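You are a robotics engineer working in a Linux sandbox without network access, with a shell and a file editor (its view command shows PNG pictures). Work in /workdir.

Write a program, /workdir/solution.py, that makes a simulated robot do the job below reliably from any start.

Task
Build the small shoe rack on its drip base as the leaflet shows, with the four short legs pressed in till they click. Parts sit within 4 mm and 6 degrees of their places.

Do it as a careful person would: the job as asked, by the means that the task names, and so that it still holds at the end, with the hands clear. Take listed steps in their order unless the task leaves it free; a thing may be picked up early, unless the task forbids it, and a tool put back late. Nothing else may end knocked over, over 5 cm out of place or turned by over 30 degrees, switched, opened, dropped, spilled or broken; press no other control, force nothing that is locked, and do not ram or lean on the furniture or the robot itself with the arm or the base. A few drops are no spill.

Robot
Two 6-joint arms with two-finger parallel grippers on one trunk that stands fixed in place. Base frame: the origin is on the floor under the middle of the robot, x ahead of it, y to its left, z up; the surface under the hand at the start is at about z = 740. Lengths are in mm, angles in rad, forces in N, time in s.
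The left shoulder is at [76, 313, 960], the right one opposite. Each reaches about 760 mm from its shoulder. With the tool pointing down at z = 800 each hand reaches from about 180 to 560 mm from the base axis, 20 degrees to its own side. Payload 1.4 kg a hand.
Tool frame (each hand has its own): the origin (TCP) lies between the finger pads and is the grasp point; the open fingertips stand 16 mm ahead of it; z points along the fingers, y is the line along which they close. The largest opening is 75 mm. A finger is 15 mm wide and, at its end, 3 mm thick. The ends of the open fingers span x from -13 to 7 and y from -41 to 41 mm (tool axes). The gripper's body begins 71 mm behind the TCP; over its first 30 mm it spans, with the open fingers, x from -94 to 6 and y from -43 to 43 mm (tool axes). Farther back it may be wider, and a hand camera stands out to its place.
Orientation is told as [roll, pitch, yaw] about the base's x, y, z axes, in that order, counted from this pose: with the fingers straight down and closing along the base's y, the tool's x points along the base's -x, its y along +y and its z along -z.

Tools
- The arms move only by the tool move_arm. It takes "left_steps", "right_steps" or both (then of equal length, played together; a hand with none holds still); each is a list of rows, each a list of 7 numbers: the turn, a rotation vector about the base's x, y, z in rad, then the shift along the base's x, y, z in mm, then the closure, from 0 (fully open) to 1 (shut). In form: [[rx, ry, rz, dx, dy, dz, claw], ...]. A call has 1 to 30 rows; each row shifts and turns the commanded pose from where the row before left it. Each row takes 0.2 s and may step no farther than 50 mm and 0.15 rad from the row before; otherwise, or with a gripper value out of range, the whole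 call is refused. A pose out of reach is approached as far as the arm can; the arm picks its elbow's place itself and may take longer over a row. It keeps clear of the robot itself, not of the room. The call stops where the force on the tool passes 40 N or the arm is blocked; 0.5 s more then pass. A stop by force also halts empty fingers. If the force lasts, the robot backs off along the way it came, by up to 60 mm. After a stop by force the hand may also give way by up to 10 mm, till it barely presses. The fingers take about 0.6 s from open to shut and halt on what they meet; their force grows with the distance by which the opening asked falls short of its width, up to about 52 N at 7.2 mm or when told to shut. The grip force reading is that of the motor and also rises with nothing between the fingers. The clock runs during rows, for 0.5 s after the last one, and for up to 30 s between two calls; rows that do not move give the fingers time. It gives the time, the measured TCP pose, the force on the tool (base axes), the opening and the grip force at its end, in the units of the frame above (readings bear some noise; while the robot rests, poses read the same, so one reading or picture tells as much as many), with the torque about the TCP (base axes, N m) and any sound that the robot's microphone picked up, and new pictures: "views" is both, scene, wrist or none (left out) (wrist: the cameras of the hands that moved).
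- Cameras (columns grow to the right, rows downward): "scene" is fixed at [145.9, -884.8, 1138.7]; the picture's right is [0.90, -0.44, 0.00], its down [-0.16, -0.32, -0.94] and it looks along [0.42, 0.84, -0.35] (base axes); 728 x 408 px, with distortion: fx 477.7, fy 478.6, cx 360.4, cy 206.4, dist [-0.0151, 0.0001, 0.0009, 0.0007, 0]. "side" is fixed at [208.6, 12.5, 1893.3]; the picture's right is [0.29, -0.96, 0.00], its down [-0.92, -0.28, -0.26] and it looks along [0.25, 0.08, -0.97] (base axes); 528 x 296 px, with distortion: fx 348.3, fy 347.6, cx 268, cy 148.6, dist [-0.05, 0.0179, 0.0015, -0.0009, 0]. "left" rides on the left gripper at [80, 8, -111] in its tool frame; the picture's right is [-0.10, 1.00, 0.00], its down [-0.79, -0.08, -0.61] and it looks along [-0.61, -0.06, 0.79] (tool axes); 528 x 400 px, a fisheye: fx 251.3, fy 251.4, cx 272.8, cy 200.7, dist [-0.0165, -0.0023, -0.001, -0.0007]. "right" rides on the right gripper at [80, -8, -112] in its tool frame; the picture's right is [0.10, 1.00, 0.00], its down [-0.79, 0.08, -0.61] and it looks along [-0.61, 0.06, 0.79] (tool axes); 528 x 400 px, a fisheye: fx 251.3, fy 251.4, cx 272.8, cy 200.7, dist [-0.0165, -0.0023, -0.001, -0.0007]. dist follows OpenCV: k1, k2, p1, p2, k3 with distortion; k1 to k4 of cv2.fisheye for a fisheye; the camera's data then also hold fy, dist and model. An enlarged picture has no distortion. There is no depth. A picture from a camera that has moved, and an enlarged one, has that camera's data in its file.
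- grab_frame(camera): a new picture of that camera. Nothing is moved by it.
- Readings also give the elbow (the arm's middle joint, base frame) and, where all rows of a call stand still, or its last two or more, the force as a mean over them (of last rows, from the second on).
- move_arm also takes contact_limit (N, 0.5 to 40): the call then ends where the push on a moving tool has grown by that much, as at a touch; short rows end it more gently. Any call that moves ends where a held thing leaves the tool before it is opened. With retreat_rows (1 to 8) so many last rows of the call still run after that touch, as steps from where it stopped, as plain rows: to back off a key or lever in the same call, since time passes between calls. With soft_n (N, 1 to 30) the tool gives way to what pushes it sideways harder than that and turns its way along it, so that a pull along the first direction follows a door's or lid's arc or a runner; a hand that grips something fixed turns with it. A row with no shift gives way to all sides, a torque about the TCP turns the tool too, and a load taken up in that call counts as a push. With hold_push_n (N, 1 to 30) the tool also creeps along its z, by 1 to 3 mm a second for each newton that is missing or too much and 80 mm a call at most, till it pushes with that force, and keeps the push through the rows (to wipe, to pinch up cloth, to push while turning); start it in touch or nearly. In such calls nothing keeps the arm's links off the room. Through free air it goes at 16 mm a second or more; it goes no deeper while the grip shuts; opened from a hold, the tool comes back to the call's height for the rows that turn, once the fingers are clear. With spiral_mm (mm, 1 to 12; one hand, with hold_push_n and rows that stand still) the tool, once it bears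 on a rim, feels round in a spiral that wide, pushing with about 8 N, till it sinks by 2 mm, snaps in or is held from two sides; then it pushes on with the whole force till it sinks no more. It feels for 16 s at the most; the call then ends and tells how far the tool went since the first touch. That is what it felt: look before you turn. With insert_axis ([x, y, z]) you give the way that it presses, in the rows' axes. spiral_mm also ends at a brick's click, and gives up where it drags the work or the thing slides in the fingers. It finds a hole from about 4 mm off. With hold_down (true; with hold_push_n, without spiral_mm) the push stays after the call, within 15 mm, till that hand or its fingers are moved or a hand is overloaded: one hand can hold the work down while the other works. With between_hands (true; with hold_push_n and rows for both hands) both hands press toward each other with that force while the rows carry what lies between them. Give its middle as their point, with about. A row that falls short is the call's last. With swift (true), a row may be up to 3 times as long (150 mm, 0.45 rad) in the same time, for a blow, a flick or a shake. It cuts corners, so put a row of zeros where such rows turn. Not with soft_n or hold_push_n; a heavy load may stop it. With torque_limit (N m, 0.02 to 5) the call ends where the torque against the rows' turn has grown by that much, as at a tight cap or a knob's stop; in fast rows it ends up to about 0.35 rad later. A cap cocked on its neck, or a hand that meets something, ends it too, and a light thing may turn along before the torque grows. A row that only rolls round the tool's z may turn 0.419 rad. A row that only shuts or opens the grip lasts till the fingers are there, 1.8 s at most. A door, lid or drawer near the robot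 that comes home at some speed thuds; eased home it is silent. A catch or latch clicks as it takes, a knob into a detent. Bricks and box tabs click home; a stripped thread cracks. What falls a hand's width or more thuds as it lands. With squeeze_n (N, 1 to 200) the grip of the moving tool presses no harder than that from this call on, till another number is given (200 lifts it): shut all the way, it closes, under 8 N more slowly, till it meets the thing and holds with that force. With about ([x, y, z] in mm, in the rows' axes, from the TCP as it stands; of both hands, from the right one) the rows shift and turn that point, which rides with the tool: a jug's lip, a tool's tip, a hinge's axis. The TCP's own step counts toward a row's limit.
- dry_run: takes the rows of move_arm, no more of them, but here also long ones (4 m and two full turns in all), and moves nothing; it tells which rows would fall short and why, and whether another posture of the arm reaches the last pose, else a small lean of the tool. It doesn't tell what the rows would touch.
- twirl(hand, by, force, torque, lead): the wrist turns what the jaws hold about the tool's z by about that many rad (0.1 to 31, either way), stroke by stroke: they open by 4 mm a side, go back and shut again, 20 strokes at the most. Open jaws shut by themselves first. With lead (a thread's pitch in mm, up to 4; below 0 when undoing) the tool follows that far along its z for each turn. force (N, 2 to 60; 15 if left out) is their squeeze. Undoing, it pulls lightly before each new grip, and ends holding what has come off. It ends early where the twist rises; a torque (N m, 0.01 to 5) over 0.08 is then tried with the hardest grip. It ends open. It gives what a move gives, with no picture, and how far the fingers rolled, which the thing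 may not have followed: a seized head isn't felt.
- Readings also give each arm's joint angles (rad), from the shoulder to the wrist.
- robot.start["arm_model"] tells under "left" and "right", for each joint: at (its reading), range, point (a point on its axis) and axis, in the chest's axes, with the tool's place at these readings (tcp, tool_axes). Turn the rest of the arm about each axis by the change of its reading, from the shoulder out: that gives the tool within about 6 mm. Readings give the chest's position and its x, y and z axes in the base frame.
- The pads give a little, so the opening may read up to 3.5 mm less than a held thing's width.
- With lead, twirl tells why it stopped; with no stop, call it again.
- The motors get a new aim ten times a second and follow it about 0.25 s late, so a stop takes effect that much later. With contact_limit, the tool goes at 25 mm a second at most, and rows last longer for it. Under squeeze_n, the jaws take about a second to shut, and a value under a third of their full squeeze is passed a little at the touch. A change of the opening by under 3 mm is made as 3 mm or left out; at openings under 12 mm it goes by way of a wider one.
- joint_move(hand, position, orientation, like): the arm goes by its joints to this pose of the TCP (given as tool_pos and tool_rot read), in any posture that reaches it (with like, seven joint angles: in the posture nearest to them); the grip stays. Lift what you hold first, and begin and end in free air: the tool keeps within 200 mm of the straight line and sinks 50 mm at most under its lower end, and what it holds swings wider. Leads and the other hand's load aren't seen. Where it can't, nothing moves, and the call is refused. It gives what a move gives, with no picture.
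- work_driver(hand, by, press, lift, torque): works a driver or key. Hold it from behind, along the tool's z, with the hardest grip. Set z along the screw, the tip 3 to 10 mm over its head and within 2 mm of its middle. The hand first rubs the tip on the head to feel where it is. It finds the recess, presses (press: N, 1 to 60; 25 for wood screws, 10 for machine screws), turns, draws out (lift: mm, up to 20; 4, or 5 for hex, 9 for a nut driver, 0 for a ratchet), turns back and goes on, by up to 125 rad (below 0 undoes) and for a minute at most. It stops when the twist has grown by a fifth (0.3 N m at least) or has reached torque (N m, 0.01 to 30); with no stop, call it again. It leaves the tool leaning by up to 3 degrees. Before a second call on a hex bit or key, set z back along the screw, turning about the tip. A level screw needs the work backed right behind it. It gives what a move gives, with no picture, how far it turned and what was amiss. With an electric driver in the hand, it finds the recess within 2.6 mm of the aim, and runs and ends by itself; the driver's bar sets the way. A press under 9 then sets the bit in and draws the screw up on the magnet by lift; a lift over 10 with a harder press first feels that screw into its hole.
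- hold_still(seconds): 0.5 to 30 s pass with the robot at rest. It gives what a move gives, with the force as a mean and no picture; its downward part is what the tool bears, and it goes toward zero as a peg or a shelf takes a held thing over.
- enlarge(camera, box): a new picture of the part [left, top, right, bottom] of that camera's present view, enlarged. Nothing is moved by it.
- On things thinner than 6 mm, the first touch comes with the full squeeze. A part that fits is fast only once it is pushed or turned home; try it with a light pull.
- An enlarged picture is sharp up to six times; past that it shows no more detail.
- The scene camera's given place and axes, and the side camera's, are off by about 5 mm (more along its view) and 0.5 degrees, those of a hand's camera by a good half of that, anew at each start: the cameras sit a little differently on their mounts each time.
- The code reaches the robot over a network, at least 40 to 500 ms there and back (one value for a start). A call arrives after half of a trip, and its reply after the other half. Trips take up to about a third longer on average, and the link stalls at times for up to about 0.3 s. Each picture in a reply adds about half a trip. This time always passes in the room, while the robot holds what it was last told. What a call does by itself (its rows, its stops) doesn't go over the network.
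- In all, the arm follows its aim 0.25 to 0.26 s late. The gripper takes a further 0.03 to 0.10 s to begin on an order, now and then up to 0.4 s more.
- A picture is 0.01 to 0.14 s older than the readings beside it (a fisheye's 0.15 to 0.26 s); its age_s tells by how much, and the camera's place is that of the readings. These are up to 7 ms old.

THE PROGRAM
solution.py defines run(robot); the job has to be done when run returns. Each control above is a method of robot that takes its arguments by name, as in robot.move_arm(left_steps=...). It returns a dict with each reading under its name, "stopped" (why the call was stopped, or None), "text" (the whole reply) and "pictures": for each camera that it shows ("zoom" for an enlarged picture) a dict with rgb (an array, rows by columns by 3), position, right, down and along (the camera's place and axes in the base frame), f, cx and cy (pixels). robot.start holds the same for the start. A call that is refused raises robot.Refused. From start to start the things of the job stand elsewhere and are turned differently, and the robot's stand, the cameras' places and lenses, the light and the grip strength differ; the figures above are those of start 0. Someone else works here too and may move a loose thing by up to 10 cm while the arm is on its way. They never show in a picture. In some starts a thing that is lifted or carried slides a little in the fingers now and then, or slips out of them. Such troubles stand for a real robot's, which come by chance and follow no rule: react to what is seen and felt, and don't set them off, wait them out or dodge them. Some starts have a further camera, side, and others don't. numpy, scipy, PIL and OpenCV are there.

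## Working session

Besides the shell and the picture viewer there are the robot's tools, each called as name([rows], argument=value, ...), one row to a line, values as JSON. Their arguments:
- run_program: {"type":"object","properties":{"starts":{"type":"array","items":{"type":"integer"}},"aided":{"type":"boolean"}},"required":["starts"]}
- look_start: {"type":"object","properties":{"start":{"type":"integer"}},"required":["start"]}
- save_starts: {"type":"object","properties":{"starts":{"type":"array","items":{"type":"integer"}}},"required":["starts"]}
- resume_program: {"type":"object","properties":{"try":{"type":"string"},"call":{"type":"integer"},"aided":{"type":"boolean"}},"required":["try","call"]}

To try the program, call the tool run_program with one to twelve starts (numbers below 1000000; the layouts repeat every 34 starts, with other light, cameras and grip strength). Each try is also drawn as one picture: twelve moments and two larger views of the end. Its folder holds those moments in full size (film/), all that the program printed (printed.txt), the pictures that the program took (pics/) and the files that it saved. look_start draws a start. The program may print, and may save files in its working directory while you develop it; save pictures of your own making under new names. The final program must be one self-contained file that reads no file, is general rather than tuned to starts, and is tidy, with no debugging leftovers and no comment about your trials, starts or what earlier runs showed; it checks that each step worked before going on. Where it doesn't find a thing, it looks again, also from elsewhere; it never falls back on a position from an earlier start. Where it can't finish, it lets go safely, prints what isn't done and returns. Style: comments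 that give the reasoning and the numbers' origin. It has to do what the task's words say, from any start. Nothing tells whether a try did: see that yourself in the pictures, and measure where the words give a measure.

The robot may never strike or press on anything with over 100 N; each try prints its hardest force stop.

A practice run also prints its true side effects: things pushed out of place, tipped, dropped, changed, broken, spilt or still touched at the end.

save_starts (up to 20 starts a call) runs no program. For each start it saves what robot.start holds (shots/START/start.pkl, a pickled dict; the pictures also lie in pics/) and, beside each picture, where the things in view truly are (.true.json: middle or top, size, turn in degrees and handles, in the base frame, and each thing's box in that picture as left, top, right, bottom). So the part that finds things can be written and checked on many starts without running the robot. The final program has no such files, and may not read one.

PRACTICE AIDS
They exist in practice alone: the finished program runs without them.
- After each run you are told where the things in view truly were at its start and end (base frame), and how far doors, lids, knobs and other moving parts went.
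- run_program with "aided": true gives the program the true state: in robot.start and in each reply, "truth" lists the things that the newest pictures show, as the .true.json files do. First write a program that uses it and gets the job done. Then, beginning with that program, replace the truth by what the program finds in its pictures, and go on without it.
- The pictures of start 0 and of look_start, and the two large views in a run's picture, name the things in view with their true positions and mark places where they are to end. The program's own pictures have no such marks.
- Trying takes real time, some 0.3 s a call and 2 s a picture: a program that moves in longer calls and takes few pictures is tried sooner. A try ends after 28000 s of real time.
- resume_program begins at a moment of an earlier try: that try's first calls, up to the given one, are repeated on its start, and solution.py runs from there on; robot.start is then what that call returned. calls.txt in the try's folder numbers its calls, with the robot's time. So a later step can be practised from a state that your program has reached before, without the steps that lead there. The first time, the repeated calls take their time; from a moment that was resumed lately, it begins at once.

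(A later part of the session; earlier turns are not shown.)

```bash
cd /workdir && cat src/d_arm.py src/e_plan.py
```

```text
# ------------------------------------------------------------------------------------------------
# Moving: the readings are off by some mm and degrees, and the joints are soft and have friction.
# ------------------------------------------------------------------------------------------------
class Trouble(Exception):
    """A step didn't go as it was meant to."""


class Calibration:
    """Learns from each look where the tool truly is for given joint readings (a Gaussian process).

    The error is the sum of offsets in the joints, in the room's axes and in the tool's axes, of a
    part that changes smoothly with the posture, and of a small one that holds only near here and now.
    """
    JOINTS = np.array([0.7, 0.7, 0.7, 2, 2, 2]) * DEG
    ROOM, TOOL = spread(4, 4, 4, 2, 2, 2), spread(2, 2, 2, 1, 1, 1)
    SMOOTH, LOCAL = spread(1.5, 1.5, 1.5, 0.4, 0.4, 0.4), spread(0.8, 0.8, 0.8, 0.2, 0.2, 0.2)
    KEEP = 60  # looks

    def __init__(self, side):
        self.side, self.looks = side, []
        self.solve()

    def features(self, frames):
        R = frames[-1][..., :3, :3]
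        tool = np.block([[R, 0 * R], [0 * R, R]])
        room = np.broadcast_to(np.diag(self.ROOM), tool.shape)
        return np.concatenate([jacobian(frames) * self.JOINTS, room, tool * self.TOOL], -1)

    def likeness(self, q, age):
        """Covariance of the smooth and the local part between these postures and the looks'."""
        apart, ages = cdist(q, self.q, "sqeuclidean"), np.arange(len(self.q))[::-1]
        return (np.exp(-apart / 1.0)[..., None] * self.SMOOTH**2
                + np.exp(-apart / 0.1 - abs(np.reshape(age, (-1, 1)) - ages) / 4)[..., None] * self.LOCAL**2)

    def covariance(self, q, age):
        blocks = np.einsum("abi,ij->aibj", self.likeness(q, age), np.eye(6)).reshape(6 * len(q), 6 * len(self.q))
        return blocks + self.features(arm_frames(q, self.side)).reshape(-1, 18) @ self.F.T

    def solve(self):
        n = len(self.looks)
        self.q = np.array([look[0] for look in self.looks]).reshape(n, 6)
        self.F = self.features(arm_frames(self.q, self.side)).reshape(-1, 18)
        K = self.covariance(self.q, np.arange(n)[::-1])
        for k, look in enumerate(self.looks):
            K[6 * k:6 * k + 6, 6 * k:6 * k + 6] += look[2]
        self.inverse = np.linalg.inv(K)
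        self.weights = self.inverse @ np.ravel([look[1] for look in self.looks])

    def add(self, q, true, covariance):
        """A look: the tool's true pose, and its covariance as a twist in the tool's axes. The first looks
        start from far off and have few things to go by, so they count for less."""
        axes, more = np.kron(np.eye(2), true[:3, :3]), 1 + 15 / (1 + len(self.looks)) ** 2
        noise = axes @ covariance @ axes.T + np.diag((more * spread(0.2, 0.2, 0.2, 0.06, 0.06, 0.06)) ** 2)
        self.looks = self.looks[1 - self.KEEP:] + [(q, way(forward(q, self.side), true), noise)]
        self.solve()

    def sway(self):
        """How the looks' errors would change if all things were shifted (x, y) or turned over the table."""
        A = np.zeros((len(self.q), 6, 3))
        A[:, 0, 0] = A[:, 1, 1] = A[:, 5, 2] = 1
        A[:, :3, 2] = np.cross(EZ, forward(self.q, self.side)[:, :3, 3])
        return A.reshape(-1, 3)

    def follow_room(self, change):
        errors = (self.sway() @ change).reshape(-1, 6)
        self.looks = [(q, error + more, noise) for (q, error, noise), more in zip(self.looks, errors)]
        self.solve()

    def error(self, q, frames):
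        near = (self.likeness(q.reshape(-1, 6), 0) * self.weights.reshape(-1, 6)).sum(1)
        return self.features(frames) @ (self.F.T @ self.weights) + near.reshape(q.shape)

    def true(self, q):
        frames = arm_frames(q, self.side)
        return moved(frames[-1], self.error(q, frames))

    def joints(self, T, rounds=4):
        """The readings at which the tool truly has these poses."""
        q = inverse(T, self.side)
        for _ in range(rounds):
            q = inverse(moved(T, -self.error(q, arm_frames(q, self.side))), self.side)
        return q

    def doubt(self, q):
        """Standard deviations of the tool's true pose, as a twist in its own axes."""
        frames = arm_frames(q, self.side)
        F, k = self.features(frames), self.covariance(q[None], 0)
        C = F @ F.T + np.diag(self.SMOOTH**2 + self.LOCAL**2) - k @ self.inverse @ k.T
        axes = np.kron(np.eye(2), frames[-1][:3, :3])
        return np.sqrt(np.diag(axes.T @ C @ axes))


class Arm:
    """One arm with its hand and camera. Poses given to it and taken from it are true ones."""
    # From hysteresis loops and from presses on the table: the part of a command that friction swallows,
    # the gears' slack that the readings don't show (both rad), and the joints' stiffness (N mm per rad).
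    FRICTION = np.array([4, 13, 8.5, 7, 7.5, 7]) / 1000
    SLACK = np.array([2.8, 0, 0, 0, 1.8, 1]) / 1000
    STIFFNESS = np.array([80, 80, 80, 40, 10, 10]) * 1000.0
    # Swings of the command, in units of FRICTION, that die away and leave each joint amid its play.
    SHAKE = np.outer([1.7, 1.7, -1.45, -1.45, 1.2, 1.2, -1, -1, 0.8, 0.8, -0.6, -0.6, 0], [1, 1, -1, 1, 1, 1])

    def __init__(self, robot, side):
        self.robot, self.side, self.calibration = robot, side, Calibration(side)
        self.hand = Body("hand")
        self.eye = Body("eye", None, self.hand, MOUNT[side], spread(1.6, 1.6, 3.5, 0.3, 0.3, 0.3))
        self.grip = Body("grip", None, self.hand)  # how the held part has shifted between the pads
        self.held, self.opening, self.clicked, self.lag = None, 75.0, False, np.zeros(6)
        self.view = View(robot.start["pictures"][side], self.eye)
        self.take_in(robot.start)
        locate([self.view], [self.hand], [self.eye])  # the fingers in the picture tell how the camera sits
        self.eye.put(self.hand, self.eye.rel, np.zeros(6))
        self.command, self.bias, self.play = forward(self.q, side), np.zeros(6), np.zeros(6)

    def take_in(self, reply):
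        self.reply, self.q = reply, inverse(read_pose(reply, self.side), self.side) - self.lag
        self.width, self.has_looked = reply[self.side + "_grip_width"], False
        self.hand.shape = HandShape(self.width)
        self.reckon()

    def reckon(self):
        self.hand.put(None, self.calibration.true(self.q), 1.5 * self.calibration.doubt(self.q))

    @property
    def pose(self):
        return self.hand.rel

    def balls(self, q, opening=None, loaded=True):
        """The hand, what it holds and the arm's links as balls, for a stack of joint angles."""
        tool = hand_balls(self.width if opening is None else opening)
        if loaded and self.held is not None and self.held.kind != "base":
            part = self.held.shape.balls
            tool = np.r_[tool, np.c_[apply(self.grip.rel @ self.held.rel, part[:, :3]), part[:, 3]]]
        frames = arm_frames(q, self.side)
        return np.concatenate([placed(self.calibration.true(q), tool), placed(frames[1], UPPER_ARM_BALLS),
                               placed(frames[2], FOREARM_BALLS)], 1)

    def send(self, angles):
        """Plays these commanded joint angles, one a row; rows that would be too long are split."""
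        rows = []
        for T in forward(np.array(angles), self.side):
            step = way(self.command, T)
            n = int(max(norm(step[:3]) / 49, norm(step[3:]) / 0.145)) + 1
            rows += [[*(step[3:] / n).tolist(), *(step[:3] / n).tolist(), 1 - self.opening / 75.5]] * n
            self.command = T
        while rows:
            rows, now = rows[30:], rows[:30]
            self.take_in(self.robot.move_arm(**{self.side + "_steps": now}))
            self.clicked |= "snap" in self.reply["text"]
            if self.reply["stopped"]:
                self.command, self.bias, self.play = forward(self.q, self.side), np.zeros(6), np.zeros(6)
                raise Trouble(f"the {self.side} arm was stopped: {self.reply['stopped']}")

    def lead(self, q, force):
        """The command's lead over q that makes the tool push with this force."""
        return jacobian(arm_frames(q, self.side))[:3].T @ np.array(force, float) / self.STIFFNESS

    def follow(self, path, force=(0, 0, 0), learn=0.6, rest=1):
        """Goes through these joint angles. Each joint's command leads by its friction, in the way that
        it moves; what is still missing at the end goes into the bias, by the share `learn`."""
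        angles, before = [], self.q
        for q in path:
            self.play = np.clip(self.play + (q - before) / 0.0015, -1, 1)
            angles.append(q + self.bias + self.play * (self.FRICTION + self.SLACK) + self.lead(q, force))
            before = q
        self.lag = self.play * self.SLACK
        self.send(angles + angles[-1:] * rest)
        if learn and norm(way(forward(path[-1], self.side), forward(self.q, self.side))[:3]) > 25:
            self.relax()
            raise Trouble(f"the {self.side} arm fell short")
        self.bias += learn * abs(self.play) * np.clip(path[-1] - self.q, -0.03, 0.03)

    def line(self, T, step=8.0, **how):
        """Moves the tool straight to T, by `step` mm a row."""
        v = way(self.pose, T)
        n = int(max(norm(v[:3]), 200 * norm(v[3:])) / step) + 1
        shares = np.arange(1, n + 1)[:, None] / n
        self.follow(self.calibration.joints(moved(np.tile(self.pose, (n, 1, 1)), shares * v)), **how)

    def shake(self, T, force=(0, 0, 0), learn=1.0, size=1.0):
        q = self.calibration.joints(T)
        self.play, self.lag = np.zeros(6), np.zeros(6)
        self.send(q + self.bias + self.lead(q, force) + size * self.SHAKE * (self.FRICTION + self.SLACK))
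        self.bias += learn * np.clip(q - self.q, -0.03, 0.03)

    def miss(self, T, points):
        """How far (level, upright) these points of the tool's axes are from where T would have them."""
        off = apply(T, points) - apply(self.pose, points)
        return norm(off[:, :2]).max(), abs(off[:, 2]).max()

    def settle(self, T, points=((0, 0, 0),), within=0.8, tries=3):
        """Comes to rest at T in free air."""
        for _ in range(tries):
            level, upright = self.miss(T, points)
            if level < within and upright < 3 * within:
                break
            self.shake(T)

    def set_opening(self, opening):
        if opening != self.opening:
            self.opening = opening
            self.send([inverse(self.command, self.side)] * 4)

    def relax(self):
        """Takes away the push by commanding the place where the arm is."""
        self.play = np.zeros(6)
        start = inverse(self.command, self.side)
        self.send(np.linspace(start, self.q + self.bias, 4)[1:])


def placed(poses, balls):
    """Balls given in a thing's axes, in the robot's axes for each of a stack of its poses."""
    middles = balls[:, :3] @ poses[:, :3, :3].transpose(0, 2, 1) + poses[:, None, :3, 3]
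    return np.concatenate([middles, np.broadcast_to(balls[:, 3:], middles.shape[:2] + (1,))], 2)

# ------------------------------------------------------------------------------------------------
# Planning: which hand takes which part by which grip, and by which way it gets there.
# ------------------------------------------------------------------------------------------------
FAR = 30.0      # mm: gaps wider than this aren't told apart
MARGIN = 7.0    # mm between each open finger and the part


def clearance(balls, bodies, others=()):
    """For each set of balls in a stack, the least gap to the table, the bodies and other balls."""
    points, radii = balls[..., :3], balls[..., 3]
    gaps = np.minimum(points[..., 2] - TABLE - radii, FAR)
    low, high = (points - radii[..., None]).min(1), (points + radii[..., None]).max(1)
    for body in bodies:
        T, shape = body.pose, body.shape
        middle, half = apply(T, (shape.low + shape.high) / 2), abs(T[:3, :3]) @ (shape.high - shape.low) / 2
        rows = np.flatnonzero(((low < middle + half + FAR) & (high > middle - half - FAR)).all(1))
        local = apply(inv(T), points[rows])
        i, j = np.nonzero(norm(np.maximum(np.maximum(shape.low - local, local - shape.high), 0)) - radii[rows] < FAR)
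        for k in range(0, len(i), 20000):
            a, b = i[k:k + 20000], j[k:k + 20000]
            gaps[rows[a], b] = np.minimum(gaps[rows[a], b], shape.distance(local[a, b]) - radii[rows[a], b])
    if len(others):
        reach = others[:, 3:] + FAR
        for k in np.flatnonzero(((low < (others[:, :3] + reach).max(0)) & (high > (others[:, :3] - reach).min(0))).all(1)):
            gaps[k] = np.minimum(gaps[k], (cdist(points[k], others[:, :3]) - others[:, 3]).min(1) - radii[k])
    return gaps.min(1)


def stand_gap(q):
    """The hand's gap to the room that the robot keeps it out of: its stand and the arm's foot.

    The sizes are those at which dry_run reports the robot's body; they hold to about 8 mm.
    """
    hand = np.array([[87, 0, -120, 10], [-3, -12, 8, 9], [-3, 12, 8, 9], [-44, 0, -166, 25]]
                    + [[x, y, -76, 21] for x in (-78, -10) for y in (-30, 30)], float)
    x, y, z, radius = np.moveaxis(placed(forward(q, "left"), hand), 2, 0)
    foot = arm_foot("left")
    blocks = np.array([[x - 175, z - 861], [np.hypot(x - foot[0], y - foot[1]) - 65, z - 1040]])
    gaps = np.hypot(*np.maximum(blocks, 0).swapaxes(0, 1)) + np.minimum(blocks.max(1), 0)
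    return (gaps.min(0) - radius).min(1)


def posture_cost(q):
    """Grows as joints near their ends and the hand nears the stand: no room is left there to correct."""
    room = np.minimum(q - JOINT_LOW, JOINT_HIGH - q)
    good, cost = room.min(-1) > 0, np.full(q.shape[:-1], np.inf)
    q, room = q[good], room[good]
    cost[good] = (((0.12 / (room + 0.05)) ** 2 + 400 * np.maximum(0.04 - room, 0)).sum(1)
                  + 0.3 * q[:, 4] ** 2 + 0.05 * q[:, 5] ** 2 + gap_cost(stand_gap(q) / 2.5))
    return cost


def gap_cost(gap):
    """A gap of 3 mm is about what the hand may be off by after a look."""
    return np.where(gap > 0, (4 / np.maximum(gap - 1, 2)) ** 2 + 8 * np.maximum(3 - gap, 0), np.inf)


def make_grips(kind):
    """The tool's poses in a part's axes, and how little each is liked.

    The fingers close across the part and lean along it. A lean of 20 to 40 degrees lays the longest
    line of the part on the pads, and lets the camera see the part's end.
    """
    grips = []
    for lean in range(-60, 81, 10):
        liking = ((lean - 30) / 45) ** 2
        if kind in ("leg", "post"):
            length, depths = (LEG, (9, 18)) if kind == "leg" else (POST, (20, 36))
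            grips += [(pose(aim(0, lean * DEG), [0, 0, length - s]), liking + 0.5 * (s < 12)) for s in depths]
        elif kind == "rod" and -20 <= lean <= 60:
            grips += [(pose(aim(90 * DEG, lean * DEG), [0, y, 0]) @ shift(0, 0, -3), liking + (y / 40) ** 2)
                      for y in (-45, -20, 0)]
        elif kind == "bar" and -30 <= lean <= 60:
            grips += [(pose(aim(k * 90 * DEG, lean * DEG), [0, k * y, 27]), liking + (y / 40) ** 2)
                      for y in (-40, -20, 0, 20) for k in (-1, 1)]
        elif kind == "handle" and -20 <= lean <= 60:
            grips += [(pose(rot_y(side * DEG) @ aim(90 * DEG, lean * DEG), [0, y, HOOP_TOP]),
                       liking + (y / 45) ** 2 + (side / 60) ** 2) for y in (-35, 0, 35) for side in range(-60, 61, 15)]
        elif kind == "base" and 0 <= lean <= 60:  # a boss, by the fingertips, which stay above the rim
            grips += [(pose(aim(yaw * DEG, lean * DEG), [SOCKET_X, y, 26]) @ shift(0, 0, -9), liking)
                      for y in (-SOCKET_Y, SOCKET_Y) for yaw in range(0, 360, 20)]
    return np.array([g for g, _ in grips]), np.array([liking for _, liking in grips])


def make_twins(kind):
    """The changes of a part's axes that leave it looking the same."""
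    spins = np.arange(24) * 15 * DEG
    if kind in ("leg", "post"):
        flip = pose(rot_x(np.pi), [0, 0, LEG if kind == "leg" else POST])
        return np.array([end @ pose(rot_z(a)) for end in (np.eye(4), flip) for a in spins])
    if kind == "rod":
        return np.array([pose(rot_z(end) @ rot_y(a)) for end in (0, np.pi) for a in spins])
    return np.array([pose(rot_z(end)) for end in ((0,) if kind == "bar" else (0, np.pi))])


GRIPS = {kind: make_grips(kind) for kind in WIDTH}
TWINS = {kind: make_twins(kind) for kind in WIDTH}
LIFT = {"base": 0, "bar": 36, "leg": 34, "post": 34, "rod": 26, "handle": 34}  # out of a socket, and 12 mm more


def reach_table(arm, kind, place, grips, bodies=None):
    """For each grip, the cost of holding a part at `place` and of lifting it from there, and the twin of
    `place` that gives it. Without bodies, only the joints count."""
    tools = (place @ TWINS[kind])[:, None] @ grips
    cost = np.full(tools.shape[:2], np.inf)
    q = inverse(tools, arm.side)
    near = (tools[..., 2, 2] < 0.3) & (np.minimum(q - JOINT_LOW, JOINT_HIGH - q)[..., [0, 1, 3, 4, 5]].min(-1) > -0.25)
    if near.any():
        cost[near] = sum(posture_cost(arm.calibration.joints(raised(tools[near], z), 2)) for z in (0, LIFT[kind])) / 2
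    good = np.isfinite(cost)
    if bodies is not None and good.any():
        balls = placed(tools[good], hand_balls(WIDTH[kind] + 2 * MARGIN))
        cost[good] += gap_cost(np.minimum(clearance(balls, bodies), clearance(balls + [0, 0, 20, 0], bodies)))
    return cost.min(0), place @ TWINS[kind][cost.argmin(0)]


def crowding(kind):
    """For each grip, a cost for taking up the half of the part that the other hand needs in a handover."""
    balls = placed(GRIPS[kind][0], hand_balls(WIDTH[kind]))
    along = balls[..., 1] if kind in ("handle", "rod", "bar") else SHAPES[kind].high[2] / 2 - balls[..., 2]
    return np.maximum((along + balls[..., 3]).max(1) + 6, 0) / 10


def meeting_poses(side):
    """Tool poses in the free room before the chest, where both hands reach with ease."""
    return np.array([pose(aim(-SIDE[side] * yaw * DEG, tilt * DEG) @ rot_z(roll * DEG), [x, y, z])
                     for x, y, z in ((330, 0, 960), (420, 0, 960), (330, 0, 1060), (420, 0, 1060))
                     for yaw in range(0, 91, 15) for tilt in range(15, 106, 15) for roll in range(-105, 106, 15)])


def plan_handover(giver, taker, kind, grip, wanted, bodies):
    """The giver holds a part by `grip`; `wanted` is what each grip would cost the taker afterward.
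    Returns the cost, the giver's pose, and the part's twin and the grip for the taker."""
    grips, opening = GRIPS[kind][0], WIDTH[kind] + 2 * MARGIN
    choice = [k for k in np.argsort(wanted + crowding(kind))[:24] if np.isfinite(wanted[k])]
    pairs = np.array(list(itertools.product(range(len(TWINS[kind])), choice)), int).reshape(-1, 2)
    relative = inv(grip) @ TWINS[kind][pairs[:, 0]] @ grips[pairs[:, 1]]
    balls = np.r_[hand_balls(WIDTH[kind]), hand_balls(opening)[:52]]
    cost = wanted[pairs[:, 1]]
    for width in (WIDTH[kind], opening):  # lifted by 2 m, the table doesn't count
        gap = clearance(placed(raised(relative, 2000), hand_balls(width)), [], balls + [0, 0, 2000, 0])
        cost = cost + gap_cost(gap - 3) / 2
    best = [k for k in np.argsort(cost)[:150] if np.isfinite(cost[k])]
    meetings = meeting_poses(giver.side)
    own = posture_cost(giver.calibration.joints(meetings, 2))
    meetings, own = meetings[own < 1.5], own[own < 1.5]
    total = own[:, None] + cost[best] + posture_cost(inverse(meetings[:, None] @ relative[best], taker.side))
    results = []
    for i, j in zip(*np.unravel_index(np.argsort(total, None)[:60], total.shape)):
        tools = meetings[i] @ relative[best[j]] @ np.array([np.eye(4), shift(0, 0, -45)])
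        mine, theirs = giver.calibration.joints(meetings[i:i + 1]), taker.calibration.joints(tools)
        fixed, moving = giver.balls(mine, opening, loaded=False), taker.balls(theirs, opening)
        room = min(clearance(fixed, bodies).min(), clearance(moving, bodies).min(),
                   clearance(moving[:, -2 - LINKS:], [], fixed[0]).min(), clearance(fixed[:, -2 - LINKS:], [], moving[0]).min())
        if room > 20:
            twin, k = pairs[best[j]]
            results.append((own[i] + cost[best[j]] + posture_cost(theirs).mean(), meetings[i], TWINS[kind][twin], grips[k]))
            if len(results) > 5:
                break
    return min(results, key=lambda r: r[0], default=(np.inf,))


def plan_route(arm, goal, bodies, other, opening=None):
    """Corners (joint angles) of a free way from where the arm is to `goal`: the shortest through some
    poses above and behind both ends, checked leg by leg. None if there is none."""
    start, rng = arm.q, np.random.default_rng(0)
    ends = arm.calibration.true(np.array([start, goal]))
    poses = [moved(T, np.r_[up * EZ - back * unit((T[:3, 3] - arm_foot(arm.side)) * [1, 1, 0]), 0, 0, 0])
             for T in ends for up, back in ((25, 0), (60, 0), (110, 0), (25, 40), (70, 70), (150, 50), (200, 120))]
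    poses += [T @ shift(0, 0, -back) for T in ends for back in (40, 100)]
    nodes = arm.calibration.joints(np.array(poses))
    share = rng.random((40, 1))
    between = start + share * (goal - start) + rng.normal([0, -0.3, -0.1, 0, 0, 0], [0.2, 0.25, 0.3, 0.4, 0.2, 0.3], (40, 6))
    nodes = np.r_[[start, goal], np.clip(np.r_[nodes, between], JOINT_LOW + 0.03, JOINT_HIGH - 0.03)]
    fixed = other.balls(other.q[None])[0]

    def gaps(q):
        balls = arm.balls(q, opening)
        load = balls[:, len(hand_balls(0)):-LINKS]  # the robot's body doesn't reach past x = 150
        return np.minimum(np.minimum(clearance(balls, bodies, fixed), stand_gap(q) - 6),
                          (load[..., 0] - load[..., 3]).min(1, initial=np.inf) - 150)

    levers = np.array([500, 500, 400, 250, 200, 130])  # mm that the hand moves for one rad of each joint
    tight = gaps(nodes[:2])
    for wanted in (20, 11, 4):
        lengths, checked = cdist(nodes * levers, nodes * levers) + 40, set()
        for _ in range(150):
            before = dijkstra(lengths, indices=0, return_predecessors=True)[1]
            if before[1] < 0:
                break
            route = [1]
            while route[0]:
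                route.insert(0, before[route[0]])
            for a, b in zip(route, route[1:]):
                if (a, b) not in checked:
                    q = np.linspace(nodes[a], nodes[b], 2 + int(lengths[a, b] / 14))
                    needed = np.minimum((tight - 1.5 + wanted / 130 * cdist(q * levers, nodes[:2] * levers)).min(1), wanted)
                    if (gaps(q) < needed).any():
                        lengths[a, b] = lengths[b, a] = 0
                        break
                    checked.add((a, b))
            else:
                return nodes[route]
    return None


def eased(arm, corners):
    """Rows along the corners that start and end each leg gently, so that no corner is cut."""
    path = []
    for a, b in zip(corners, corners[1:]):
        balls = arm.balls(np.linspace(a, b, 6))[..., :3]
        length, done = max(norm(np.diff(balls, axis=0)).max(1).sum(), 1e-3), 0.0
        while done < length:
            done += min(7 + 0.7 * done, 5 + 0.45 * (length - done), 45)
            path.append(a + (b - a) * min(done / length, 1))
    return path
```

```bash
cd /workdir && cat src/f_scene.py
```

```text
# ------------------------------------------------------------------------------------------------
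# The table: what stands on it, where to look at it from, and how to get about over it.
# ------------------------------------------------------------------------------------------------
STANDING = spread(0.7, 0.7, 0, 0, 0, 0.2)  # a thing on the table, from one look to the next
NEW = spread(6, 9, 0, 0, 0, 3)             # a thing that was found by its colour
WHOLE_TABLE = np.array([[170, -660], [850, 660]])  # what the hands can reach of it, and a little more
FITS, GONE = 0.62, 0.45  # share of a thing's edges that is found: about 0.8 in the right place, 0.3 elsewhere


def kit():
    """The things that are sought beside the base, each with what stands in it, all about the origin."""
    def make(kind, parent=None, rel=None, sigma=None):
        return Body(kind, SHAPES[kind], parent, on_table(0, 0, 0) if rel is None else rel, sigma)

    holder, rest = make("holder"), make("rest")
    parts = [make(kind, holder, shift(HOLDER_ROWS[kind], y, HOLDER_FLOOR), spread(0.3, 0.3, 0, 1, 1, 0))
             for kind in ("leg", "post") for y in np.linspace(-SOCKET_Y, SOCKET_Y, 4)]
    parts += [make("handle", holder, shift(x, 0, HOLDER_FLOOR), spread(0.5, 0.5, 0, 0, 1, 0.3)) for x in HOLDER_ROWS["handle"]]
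    rods = [make("rod", rest, shift((k - 2.5) * ROD_PITCH, 0, 23), spread(0.5, 1.5, 0, 0, 0, 0.1)) for k in range(6)]
    return [[holder] + parts, [rest] + rods] + [[make("bar")] for _ in range(4)]


def lookouts(side):
    """Joint angles, well inside their ranges, at which the camera faces the table."""
    q = np.random.default_rng(0).uniform([-1.4, -0.9, 0.8, -0.6, -0.9, -1.7], [0.6, 1.0, 2.7, 1.38, 0.9, 1.7], (40000, 6))
    q[:, 0] *= SIDE[side]
    eyes = np.concatenate([forward(part, side) @ MOUNT[side] for part in np.split(q, 10)])
    clear = eyes[:, :3, :3] @ unit([0, -0.4, 1])  # the middle of the picture's part above the fingers
    x, y, z = eyes[:, :3, 3].T
    q = q[(clear[:, 2] < -0.25) & (x > 150) & (y * SIDE[side] > -120) & (z > TABLE + 130)]
    return q[stand_gap(q) > 30]


def parked(arm):
    """Joint angles with the hand high up and off to its own side."""
    k = SIDE[arm.side]
    return inverse(pose(aim(k * 10 * DEG, 30 * DEG), [350, k * 430, 1060]), arm.side)


class Table:
    def __init__(self, robot):
        self.robot, self.things, self.base = robot, [], None
        self.arms = [Arm(robot, side) for side in SIDE]
        self.lookouts = {arm: lookouts(arm.side) for arm in self.arms}

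    def other(self, arm):
        return self.arms[arm is self.arms[0]]

    def obstacles(self, *but):
        return [b for b in self.things if b not in but and b.chain()[-1].kind != "hand"]

    def roots(self):
        """The things that stand on the table by themselves, and whose edges are fitted."""
        return [b for b in self.things if b.parent is None and b.sigma.any()]

    def family(self, body):
        return [b for b in self.things if body in b.chain()]

    # -- getting about ---------------------------------------------------------------------------
    def route(self, arm, T, opening=None):
        return plan_route(arm, arm.calibration.joints(T), self.obstacles(), self.other(arm), opening)

    def go(self, arm, T, opening=None):
        """Takes the tool to T by a free way. If there is none, the other arm first makes room."""
        if opening is not None:
            arm.set_opening(opening)
        corners, other = self.route(arm, T), self.other(arm)
        if corners is None and not other.held:
            self.park(other)
            corners = self.route(arm, T)
        if corners is None:
            raise Trouble(f"no free way for the {arm.side} arm")
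        arm.follow(eased(arm, corners), rest=2)

    def park(self, arm):
        corners = self.route(arm, arm.calibration.true(parked(arm))) if norm(arm.q - parked(arm)) > 0.15 else None
        if corners is not None:
            arm.follow(eased(arm, corners), rest=2)

    # -- looking ---------------------------------------------------------------------------------
    def screens(self, arm, *own):
        """Gives what may hide things from this arm's camera: all things, and the other arm as it is now."""
        other = self.other(arm)
        arms = [Body("arm", Balls(other.balls(other.q[None], loaded=False)[0])), *own]
        return lambda: arms + outlined(self.things)

    def picture(self, arm, points=None):
        """A new picture of this arm's camera; with points, an enlarged one of the room around them."""
        if points is None:
            picture = self.robot.grab_frame(camera=arm.side)["pictures"][arm.side]
        else:  # the 528 px span 170 mm or more: on a finer scale the shapes' own errors would show
            c = apply(inv(arm.eye.pose), points)
            pixels = arm.view.pixels(c)
            half = max(np.ptp(pixels, axis=0).max() / 2 + 12, np.clip(arm.view.focal[0] * 85 / norm(c).mean(), 44, 70))
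            middle = np.clip((pixels.min(0) + pixels.max(0)) / 2, half, arm.view.size - half)
            box = np.r_[middle - half, middle + half].astype(int).tolist()
            picture = self.robot.enlarge(camera=arm.side, box=box)["pictures"]["zoom"]
        return View(picture, arm.eye, self.screens(arm, arm.hand))

    def look(self, arms, focus=(), close=None):
        """Fits the hands, what they hold and the things in `focus` to new pictures. `close` gives sets of
        points of which enlarged pictures are taken as well. Returns, for each thing of which enough shows,
        the share of its edges that lie where they should."""
        fresh, views = [arm for arm in arms if not arm.has_looked or close is None], []
        before = {root: root.corners() for root in self.roots()}
        for arm in fresh:
            arm.view = self.picture(arm)
            views.append(arm.view)
            self.orient(arm)
        loose = list(focus) + [arm.grip for arm in arms if arm.held]
        for body in loose:
            self.fit_one(views, body)
        views += self.close_ups(arms, close()) if close else []
        if len(views) > 1 or not fresh:
            for arm in fresh:
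                locate(views, outlined(self.things), [arm.hand], tries=0, rounds=1)
            for body in loose:
                if body.kind == "bar" and body.parent is None:
                    self.face_bar(body, views)
                self.fit_one(views, body)
        shares = self.fit(arms, fresh, views, loose)
        for root, corners in before.items():
            if norm(root.corners() - corners).max() > 22:
                raise Trouble(f"the {root.kind} stands elsewhere than it seemed")
        return shares

    def close_ups(self, arms, sets):
        """Enlarged pictures of sets of points, best by a camera whose hand holds nothing; one does for all
        sets if they lie within 120 px."""
        views = []
        for arm in sorted(arms, key=lambda arm: arm.held is not None):
            able = [arm.view.sees(points, self.things).all() and off_axis(arm, points) < 0.8 for points in sets]
            mine, sets = ([points for points, can in zip(sets, able) if can == want] for want in (True, False))
            if mine and np.ptp(arm.view.pixels(apply(inv(arm.eye.pose), np.concatenate(mine))), axis=0).max() < 120:
                mine = [np.concatenate(mine)]
            views += [self.picture(arm, points) for points in mine]
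        return views

    def fit_one(self, views, body):
        """Fits one thing by itself. A held one that doesn't fit nearby may have slid in the fingers."""
        shown = outlined(self.family(body))
        locate(views, shown, [body], tries=2, rounds=1)
        hit, total = tally(views, shown)
        if body.kind == "grip" and hit < FITS * total:
            near, sigma = body.rel, body.sigma
            body.sigma = sigma * [4, 1, 4, 1, 4, 1]
            locate(views, shown, [body], tries=5)
            better, of = tally(views, shown)
            self.note_find(body, 'slid', hit / total, better / (of + 1e-9), 0)
            if better * total > (hit + 0.1 * total) * of:
                body.home = near = body.rel
            body.rel, body.sigma = near, sigma

    def orient(self, arm):
        """Fits the hand to its picture. A thing that isn't where it was is sought in the same picture."""
        world = outlined(self.obstacles())
        locate([arm.view], world, [arm.hand], blur=6 if arm.hand.sigma[3:].max() > 2 * DEG else 3)
        score = agreement(samples([arm.view], world))
        for root in self.roots():
            hit, total = sum((score.get(b, 0) for b in self.family(root)), np.zeros(2))
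            if total > 25 and hit < GONE * total and self.find(arm.view, self.family(root), around(root.pose), 0.55):
                arm.hand.rel = arm.hand.home
                locate([arm.view], world, [arm.hand, root])

    def fit(self, arms, fresh, views, loose):
        """The last fit of a look, of everything at once. The arms with a fresh picture learn from it."""
        things = outlined(self.things)
        free = [arm.hand for arm in arms] + list(dict.fromkeys(loose + self.roots()))
        covariance = 4 * np.linalg.inv(locate(views, things, free, tries=0))  # neighbouring samples err alike
        own = {body: covariance[6 * k:6 * k + 6, 6 * k:6 * k + 6] for k, body in enumerate(free)}
        for arm in arms:
            hit, total = tally([arm.view], outlined(self.obstacles()))
            self.note_find(arm.hand, 'fit', hit, total, 0)
            if arm in fresh and hit > GONE * total:
                arm.calibration.add(arm.q, arm.pose, own[arm.hand] * np.outer(arm.hand.sigma, arm.hand.sigma))
            arm.has_looked = True
        score = agreement(samples(views, things))
        for body in self.roots():
            hit, total = sum((score.get(b, 0) for b in self.family(body)), np.zeros(2))
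            shrink = np.clip(np.sqrt(np.diag(own[body])), 0.5, 1) if hit > FITS * total > 50 else 1
            body.put(None, body.rel, np.maximum(body.sigma * shrink, STANDING))
        for arm in self.arms:
            arm.grip.home = arm.grip.rel
        return {body: hit / total for body, (hit, total) in score.items() if total > 6}

    def lookout(self, arm, points, worth, field=0.92):
        """The tool pose, well clear of all else, from which the points are best seen within `field` rad of
        the camera's axis, with its worth. worth(places) gives that of each point from each camera place."""
        q, other = self.lookouts[arm], self.other(arm)
        eyes = arm.calibration.true(q) @ arm.eye.rel
        value = worth(eyes[:, :3, 3]) * np.exp(-0.04 * norm(q - arm.q))[:, None]
        for part in np.array_split(np.arange(len(q)), 8):
            value[part] *= in_sight((points - eyes[part, None, :3, 3]) @ eyes[part, :3, :3], field)
        best = np.argsort(-value.sum(1))[:min(1200, value.any(1).sum())]
        balls = arm.balls(q[best], 0) + [0, 0, 0, 30]
        best = best[clearance(balls, self.obstacles(), other.balls(other.q[None])[0]) > 10][:80]
        screens = self.screens(arm)()
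        total, k = max(((value[k] @ ~hidden(eyes[k, :3, 3], points, screens), k) for k in best), default=(0, 0))
        return total, arm.calibration.true(q[k])

    # -- finding ---------------------------------------------------------------------------------
    def sightings(self, view, family, region):
        """Where a thing, with what stands in it, fits a view, the best place first. Gives for each the worth,
        the colour's score, whether the edges of all its parts fit, and the pose."""
        root, results = family[0], []
        before, self.things = (self.things, root.rel, root.sigma), list(dict.fromkeys(self.things + family))
        root.rel = on_table(0, 0, 0)
        for score, T in scan(view, family, region, 6):
            root.put(None, T @ on_table(0, 0, 0), NEW)
            locate([view], outlined(family), [root], rounds=1)
            found = agreement(samples([view], outlined(family))).values()
            hit, total = sum(found, np.zeros(2))
            self.note_find(root, score, hit, total, min((h / t for h, t in found if t > 10), default=0))
            if hit > (GONE + 0.05) * total > 12:
                fits = hit > FITS * total and all(h > GONE * t for h, t in found if t > 10)
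                results.append((hit / (total + 15) + 0.4 * score, score, fits, root.rel))
        self.things = before[0]
        root.put(None, *before[1:])
        return sorted(results, key=lambda r: -r[0])

    def find(self, view, family, region, colour=0.0):
        """Takes a thing into the known ones where it fits a view well, if it does anywhere in the region."""
        for _, score, fits, T in self.sightings(view, family, region):
            if fits and score > colour:
                self.things = list(dict.fromkeys(self.things + family))
                family[0].put(None, T, NEW)
                family[0].facing = 0
                return True
        return False

    def note_find(self, *a):
        pass

    def face_bar(self, bar, views):
        """Tells to which side a bar's pockets open, by fitting it both ways round. Earlier looks count too."""
        start, sigma, results = bar.rel, bar.sigma, []
        for yaw, earlier in ((0, bar.facing), (np.pi, 0)):
            bar.put(None, start @ pose(rot_z(yaw)), NEW / 2)
            locate(views, [bar], [bar], tries=2)
            hit, total = tally(views, [bar])
            results.append((hit - 0.5 * total + earlier, bar.rel))
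        self.note_find(bar, 'face', results[0][0], results[1][0], bar.facing)
        bar.put(None, max(results, key=lambda r: r[0])[1], sigma)
        bar.facing = abs(results[0][0] - results[1][0])

    def recentre(self):
        """The first picture sets the things' axes no better than that hand's readings. This moves all things
        together, over the table, to where the looks of both arms agree best with their readings."""
        both = [(arm.calibration, arm.calibration.sway()) for arm in self.arms]
        change = -np.linalg.solve(sum(A.T @ c.inverse @ A for c, A in both), sum(A.T @ c.weights for c, A in both))
        for body in self.obstacles():
            if body.parent is None:
                body.put(None, pose(rot_z(change[2]), [*change[:2], 0]) @ body.rel, body.sigma)
        for arm in self.arms:
            arm.calibration.follow_room(change)
            arm.reckon()

    def anchor(self, arm):
        """An arm's first look may be 6 degrees off. It is fitted to the base, which can't be mistaken."""
        base, view = Body("base", SHAPES["base"], None, on_table(0, 0, 0)), View(arm.view.lens, arm.eye, lambda: [arm.hand])
        for score, T in scan(view, [base], WHOLE_TABLE, 1):
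            base.put(None, T @ base.rel, 8 * NEW)
            view.screens = lambda: [arm.hand, base]
            refine(samples([view], [base]), [base, arm.hand], 18, (9, 7, 5, 4, 3, 2))
            locate([view], [base], [base, arm.hand], tries=0, rounds=3)
            hit, total = tally([view], [base])
            self.note_find(base, score, hit, total, 0)
            if hit > FITS * total > 70:
                if self.base is None:
                    self.base = base
                    self.things.append(base)
                    base.put(None, base.rel, STANDING)
                twin = max(base.pose @ TWINS["base"], key=lambda T: T[:3, 0] @ self.base.pose[:3, 0])
                arm.hand.rel = self.base.pose @ inv(twin) @ arm.pose
                return True
        arm.reckon()
        return False

    def go_look(self, arms, points, weights, past, field=0.92):
        """Takes a picture of the points, and if possible of the base, from a place unlike the past ones."""
        if self.base:
            corners = apply(self.base.pose, np.mgrid[-180:181:180, -95:96:95, 20:21].reshape(3, -1).T)
            points = np.r_[points, corners]
            weights = np.r_[weights / weights.sum(), np.full(9, 0.03 if arms[0].calibration.looks else 1)]
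            field = np.r_[np.full(len(points) - 9, field), np.full(9, 0.92)]

        def worth(eyes):
            return weights * overlook(eyes, points) * np.clip(cdist(eyes, past).min(1, keepdims=True) / 80, 0.1, 1)

        (total, T), arm = max(((self.lookout(arm, points, worth, field), arm) for arm in arms), key=lambda r: r[0][0])
        if total > 0:
            self.go(arm, T, opening=0)
        arm.view = self.picture(arm)
        past.append(arm.eye.pose[:3, 3])
        return arm

    def confirm(self, family, T, past):
        """Has a close look at a place where a thing seemed to be. Returns the arm that looked."""
        root = family[0]
        root.put(None, T, NEW)
        points = np.concatenate([b.corners() for b in outlined(family)])
        arm = self.go_look(self.arms, points, np.ones(len(points)), past, 0.65 if root.kind == "bar" else 0.85)
        self.orient(arm)
        views = [arm.view]
        if self.find(arm.view, family, around(T, 50)) and root.kind == "bar":
            views.append(self.picture(arm, root.corners()))
            self.face_bar(root, views)
            hit, total = tally(views, [root])
            self.note_find(root, 'confirm', hit, total, 0)
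            if hit < (FITS + 0.05) * total:
                self.things.remove(root)
        self.fit([arm], [arm], views, [])
        return arm

    def seek(self, wanted, middle, width):
        """Looks at the spots seen the least, with each arm in turn, and follows up what shows there, till all
        wanted things are found. They are likeliest within `width` of `middle`. A place that was looked at in
        vain counts for less."""
        spots = np.mgrid[200:800:50, -600:601:50, TABLE + 20:TABLE + 21].reshape(3, -1).T
        need = np.exp(-0.5 * (norm(spots[:, :2] - middle) / width) ** 2) + 0.01
        leads, tried, past, turns = [], [], [np.zeros(3)], itertools.cycle(self.arms)
        for _ in range(12 + 3 * len(wanted)):
            first = {family[0].kind: family for family in wanted[::-1]}
            leads = [(worth * 0.65 ** sum(k == kind and alike(T, U) for k, U in tried), worth, kind, T)
                     for _, worth, kind, T in leads if kind in first and not any(covers(b, T) for b in self.roots())]
            best = max(leads, key=lambda lead: lead[0], default=[0])
            if best[0] > 0.55 and all(arm.calibration.looks for arm in self.arms):
                tried.append(best[2:])
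                arm = self.confirm(first[best[2]], best[3], past)
            else:
                arm = self.go_look([next(turns)], spots, need, past)
                if not (arm.calibration.looks or self.anchor(arm)):
                    continue
                self.orient(arm)
                self.fit([arm], [arm], [arm.view], [])
            wanted = [family for family in wanted if family[0] not in self.things]
            if not wanted:
                return
            need *= 1 - 0.8 * arm.view.sees(spots, self.things) * overlook(arm.eye.pose[None, :3, 3], spots)[0]
            for kind, family in {family[0].kind: family for family in wanted}.items():
                found = self.sightings(arm.view, family, WHOLE_TABLE)
                leads += [(0, worth, kind, T) for k, (worth, _, _, T) in enumerate(found)
                          if not any(alike(T, better[3]) for better in found[:k])]
        raise Trouble(f"the {wanted[0][0].kind if self.base else 'base'} can't be found")

    def survey(self):
        """Finds all things. Till then the hands keep over the posts' height, and off the leaflet's side."""
        unknown = Body("unknown", block_shape(([150, -900, 0], [1200, 900, 140]), ([560, -900, 0], [1200, 900, 270])),
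                       None, on_table(0, 0, 0))
        wanted = kit()
        self.things = [unknown]
        self.seek(wanted, [500, 0], 260)
        self.things = self.things[1:] + [Body("leaflet", SHAPES["leaflet"], None, wanted[0][0].pose)]
        self.recentre()


def outlined(bodies):
    return [b for b in bodies if len(b.shape.edges)]


def around(T, distance=125):
    """The region near a pose; by default, where a thing may be that someone has moved by up to 10 cm."""
    return T[:2, 3] + [[-distance], [distance]]


def covers(body, T):
    """Whether a pose's origin lies over or under the body, or within 10 mm of that."""
    return (abs((inv(body.pose) @ T)[:2, 3]) < body.shape.high[:2] + 10).all()


def alike(A, B):
    """Whether two long things at these poses would stand in each other's way, one along the other."""
    across, along = abs((inv(A) @ B)[:2, 3])
    return across < 24 and along < 130 and abs(wrap(yaw_of(A) - yaw_of(B), np.pi)) < 30 * DEG


def off_axis(arm, points):
    """The angle from the axis of the arm's camera to the middle of the points."""
    return np.arccos(unit(apply(inv(arm.eye.pose), points).mean(0))[2])


def in_sight(c, field):
    """Which points, in the camera's axes, show well: off the picture's border and the shut fingers."""
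    across, down = np.moveaxis(unit(c[..., :2]) * np.arctan2(norm(c[..., :2]), c[..., 2])[..., None], -1, 0)
    return (np.hypot(across, down) < field) & (abs(down) < 0.72) & (down < 0.9 * np.maximum(abs(across) - 0.15, 0) - 0.2)


def overlook(eyes, spots):
    """How well (0 to 1) each spot on the table is seen from each place: from near, and from above."""
    distance = cdist(eyes, spots)
    steep = (eyes[:, 2:] - spots[:, 2]) / distance
    return np.clip((750 - distance) / 300, 0, 1) * np.clip((steep - 0.35) / 0.35, 0, 1)
```

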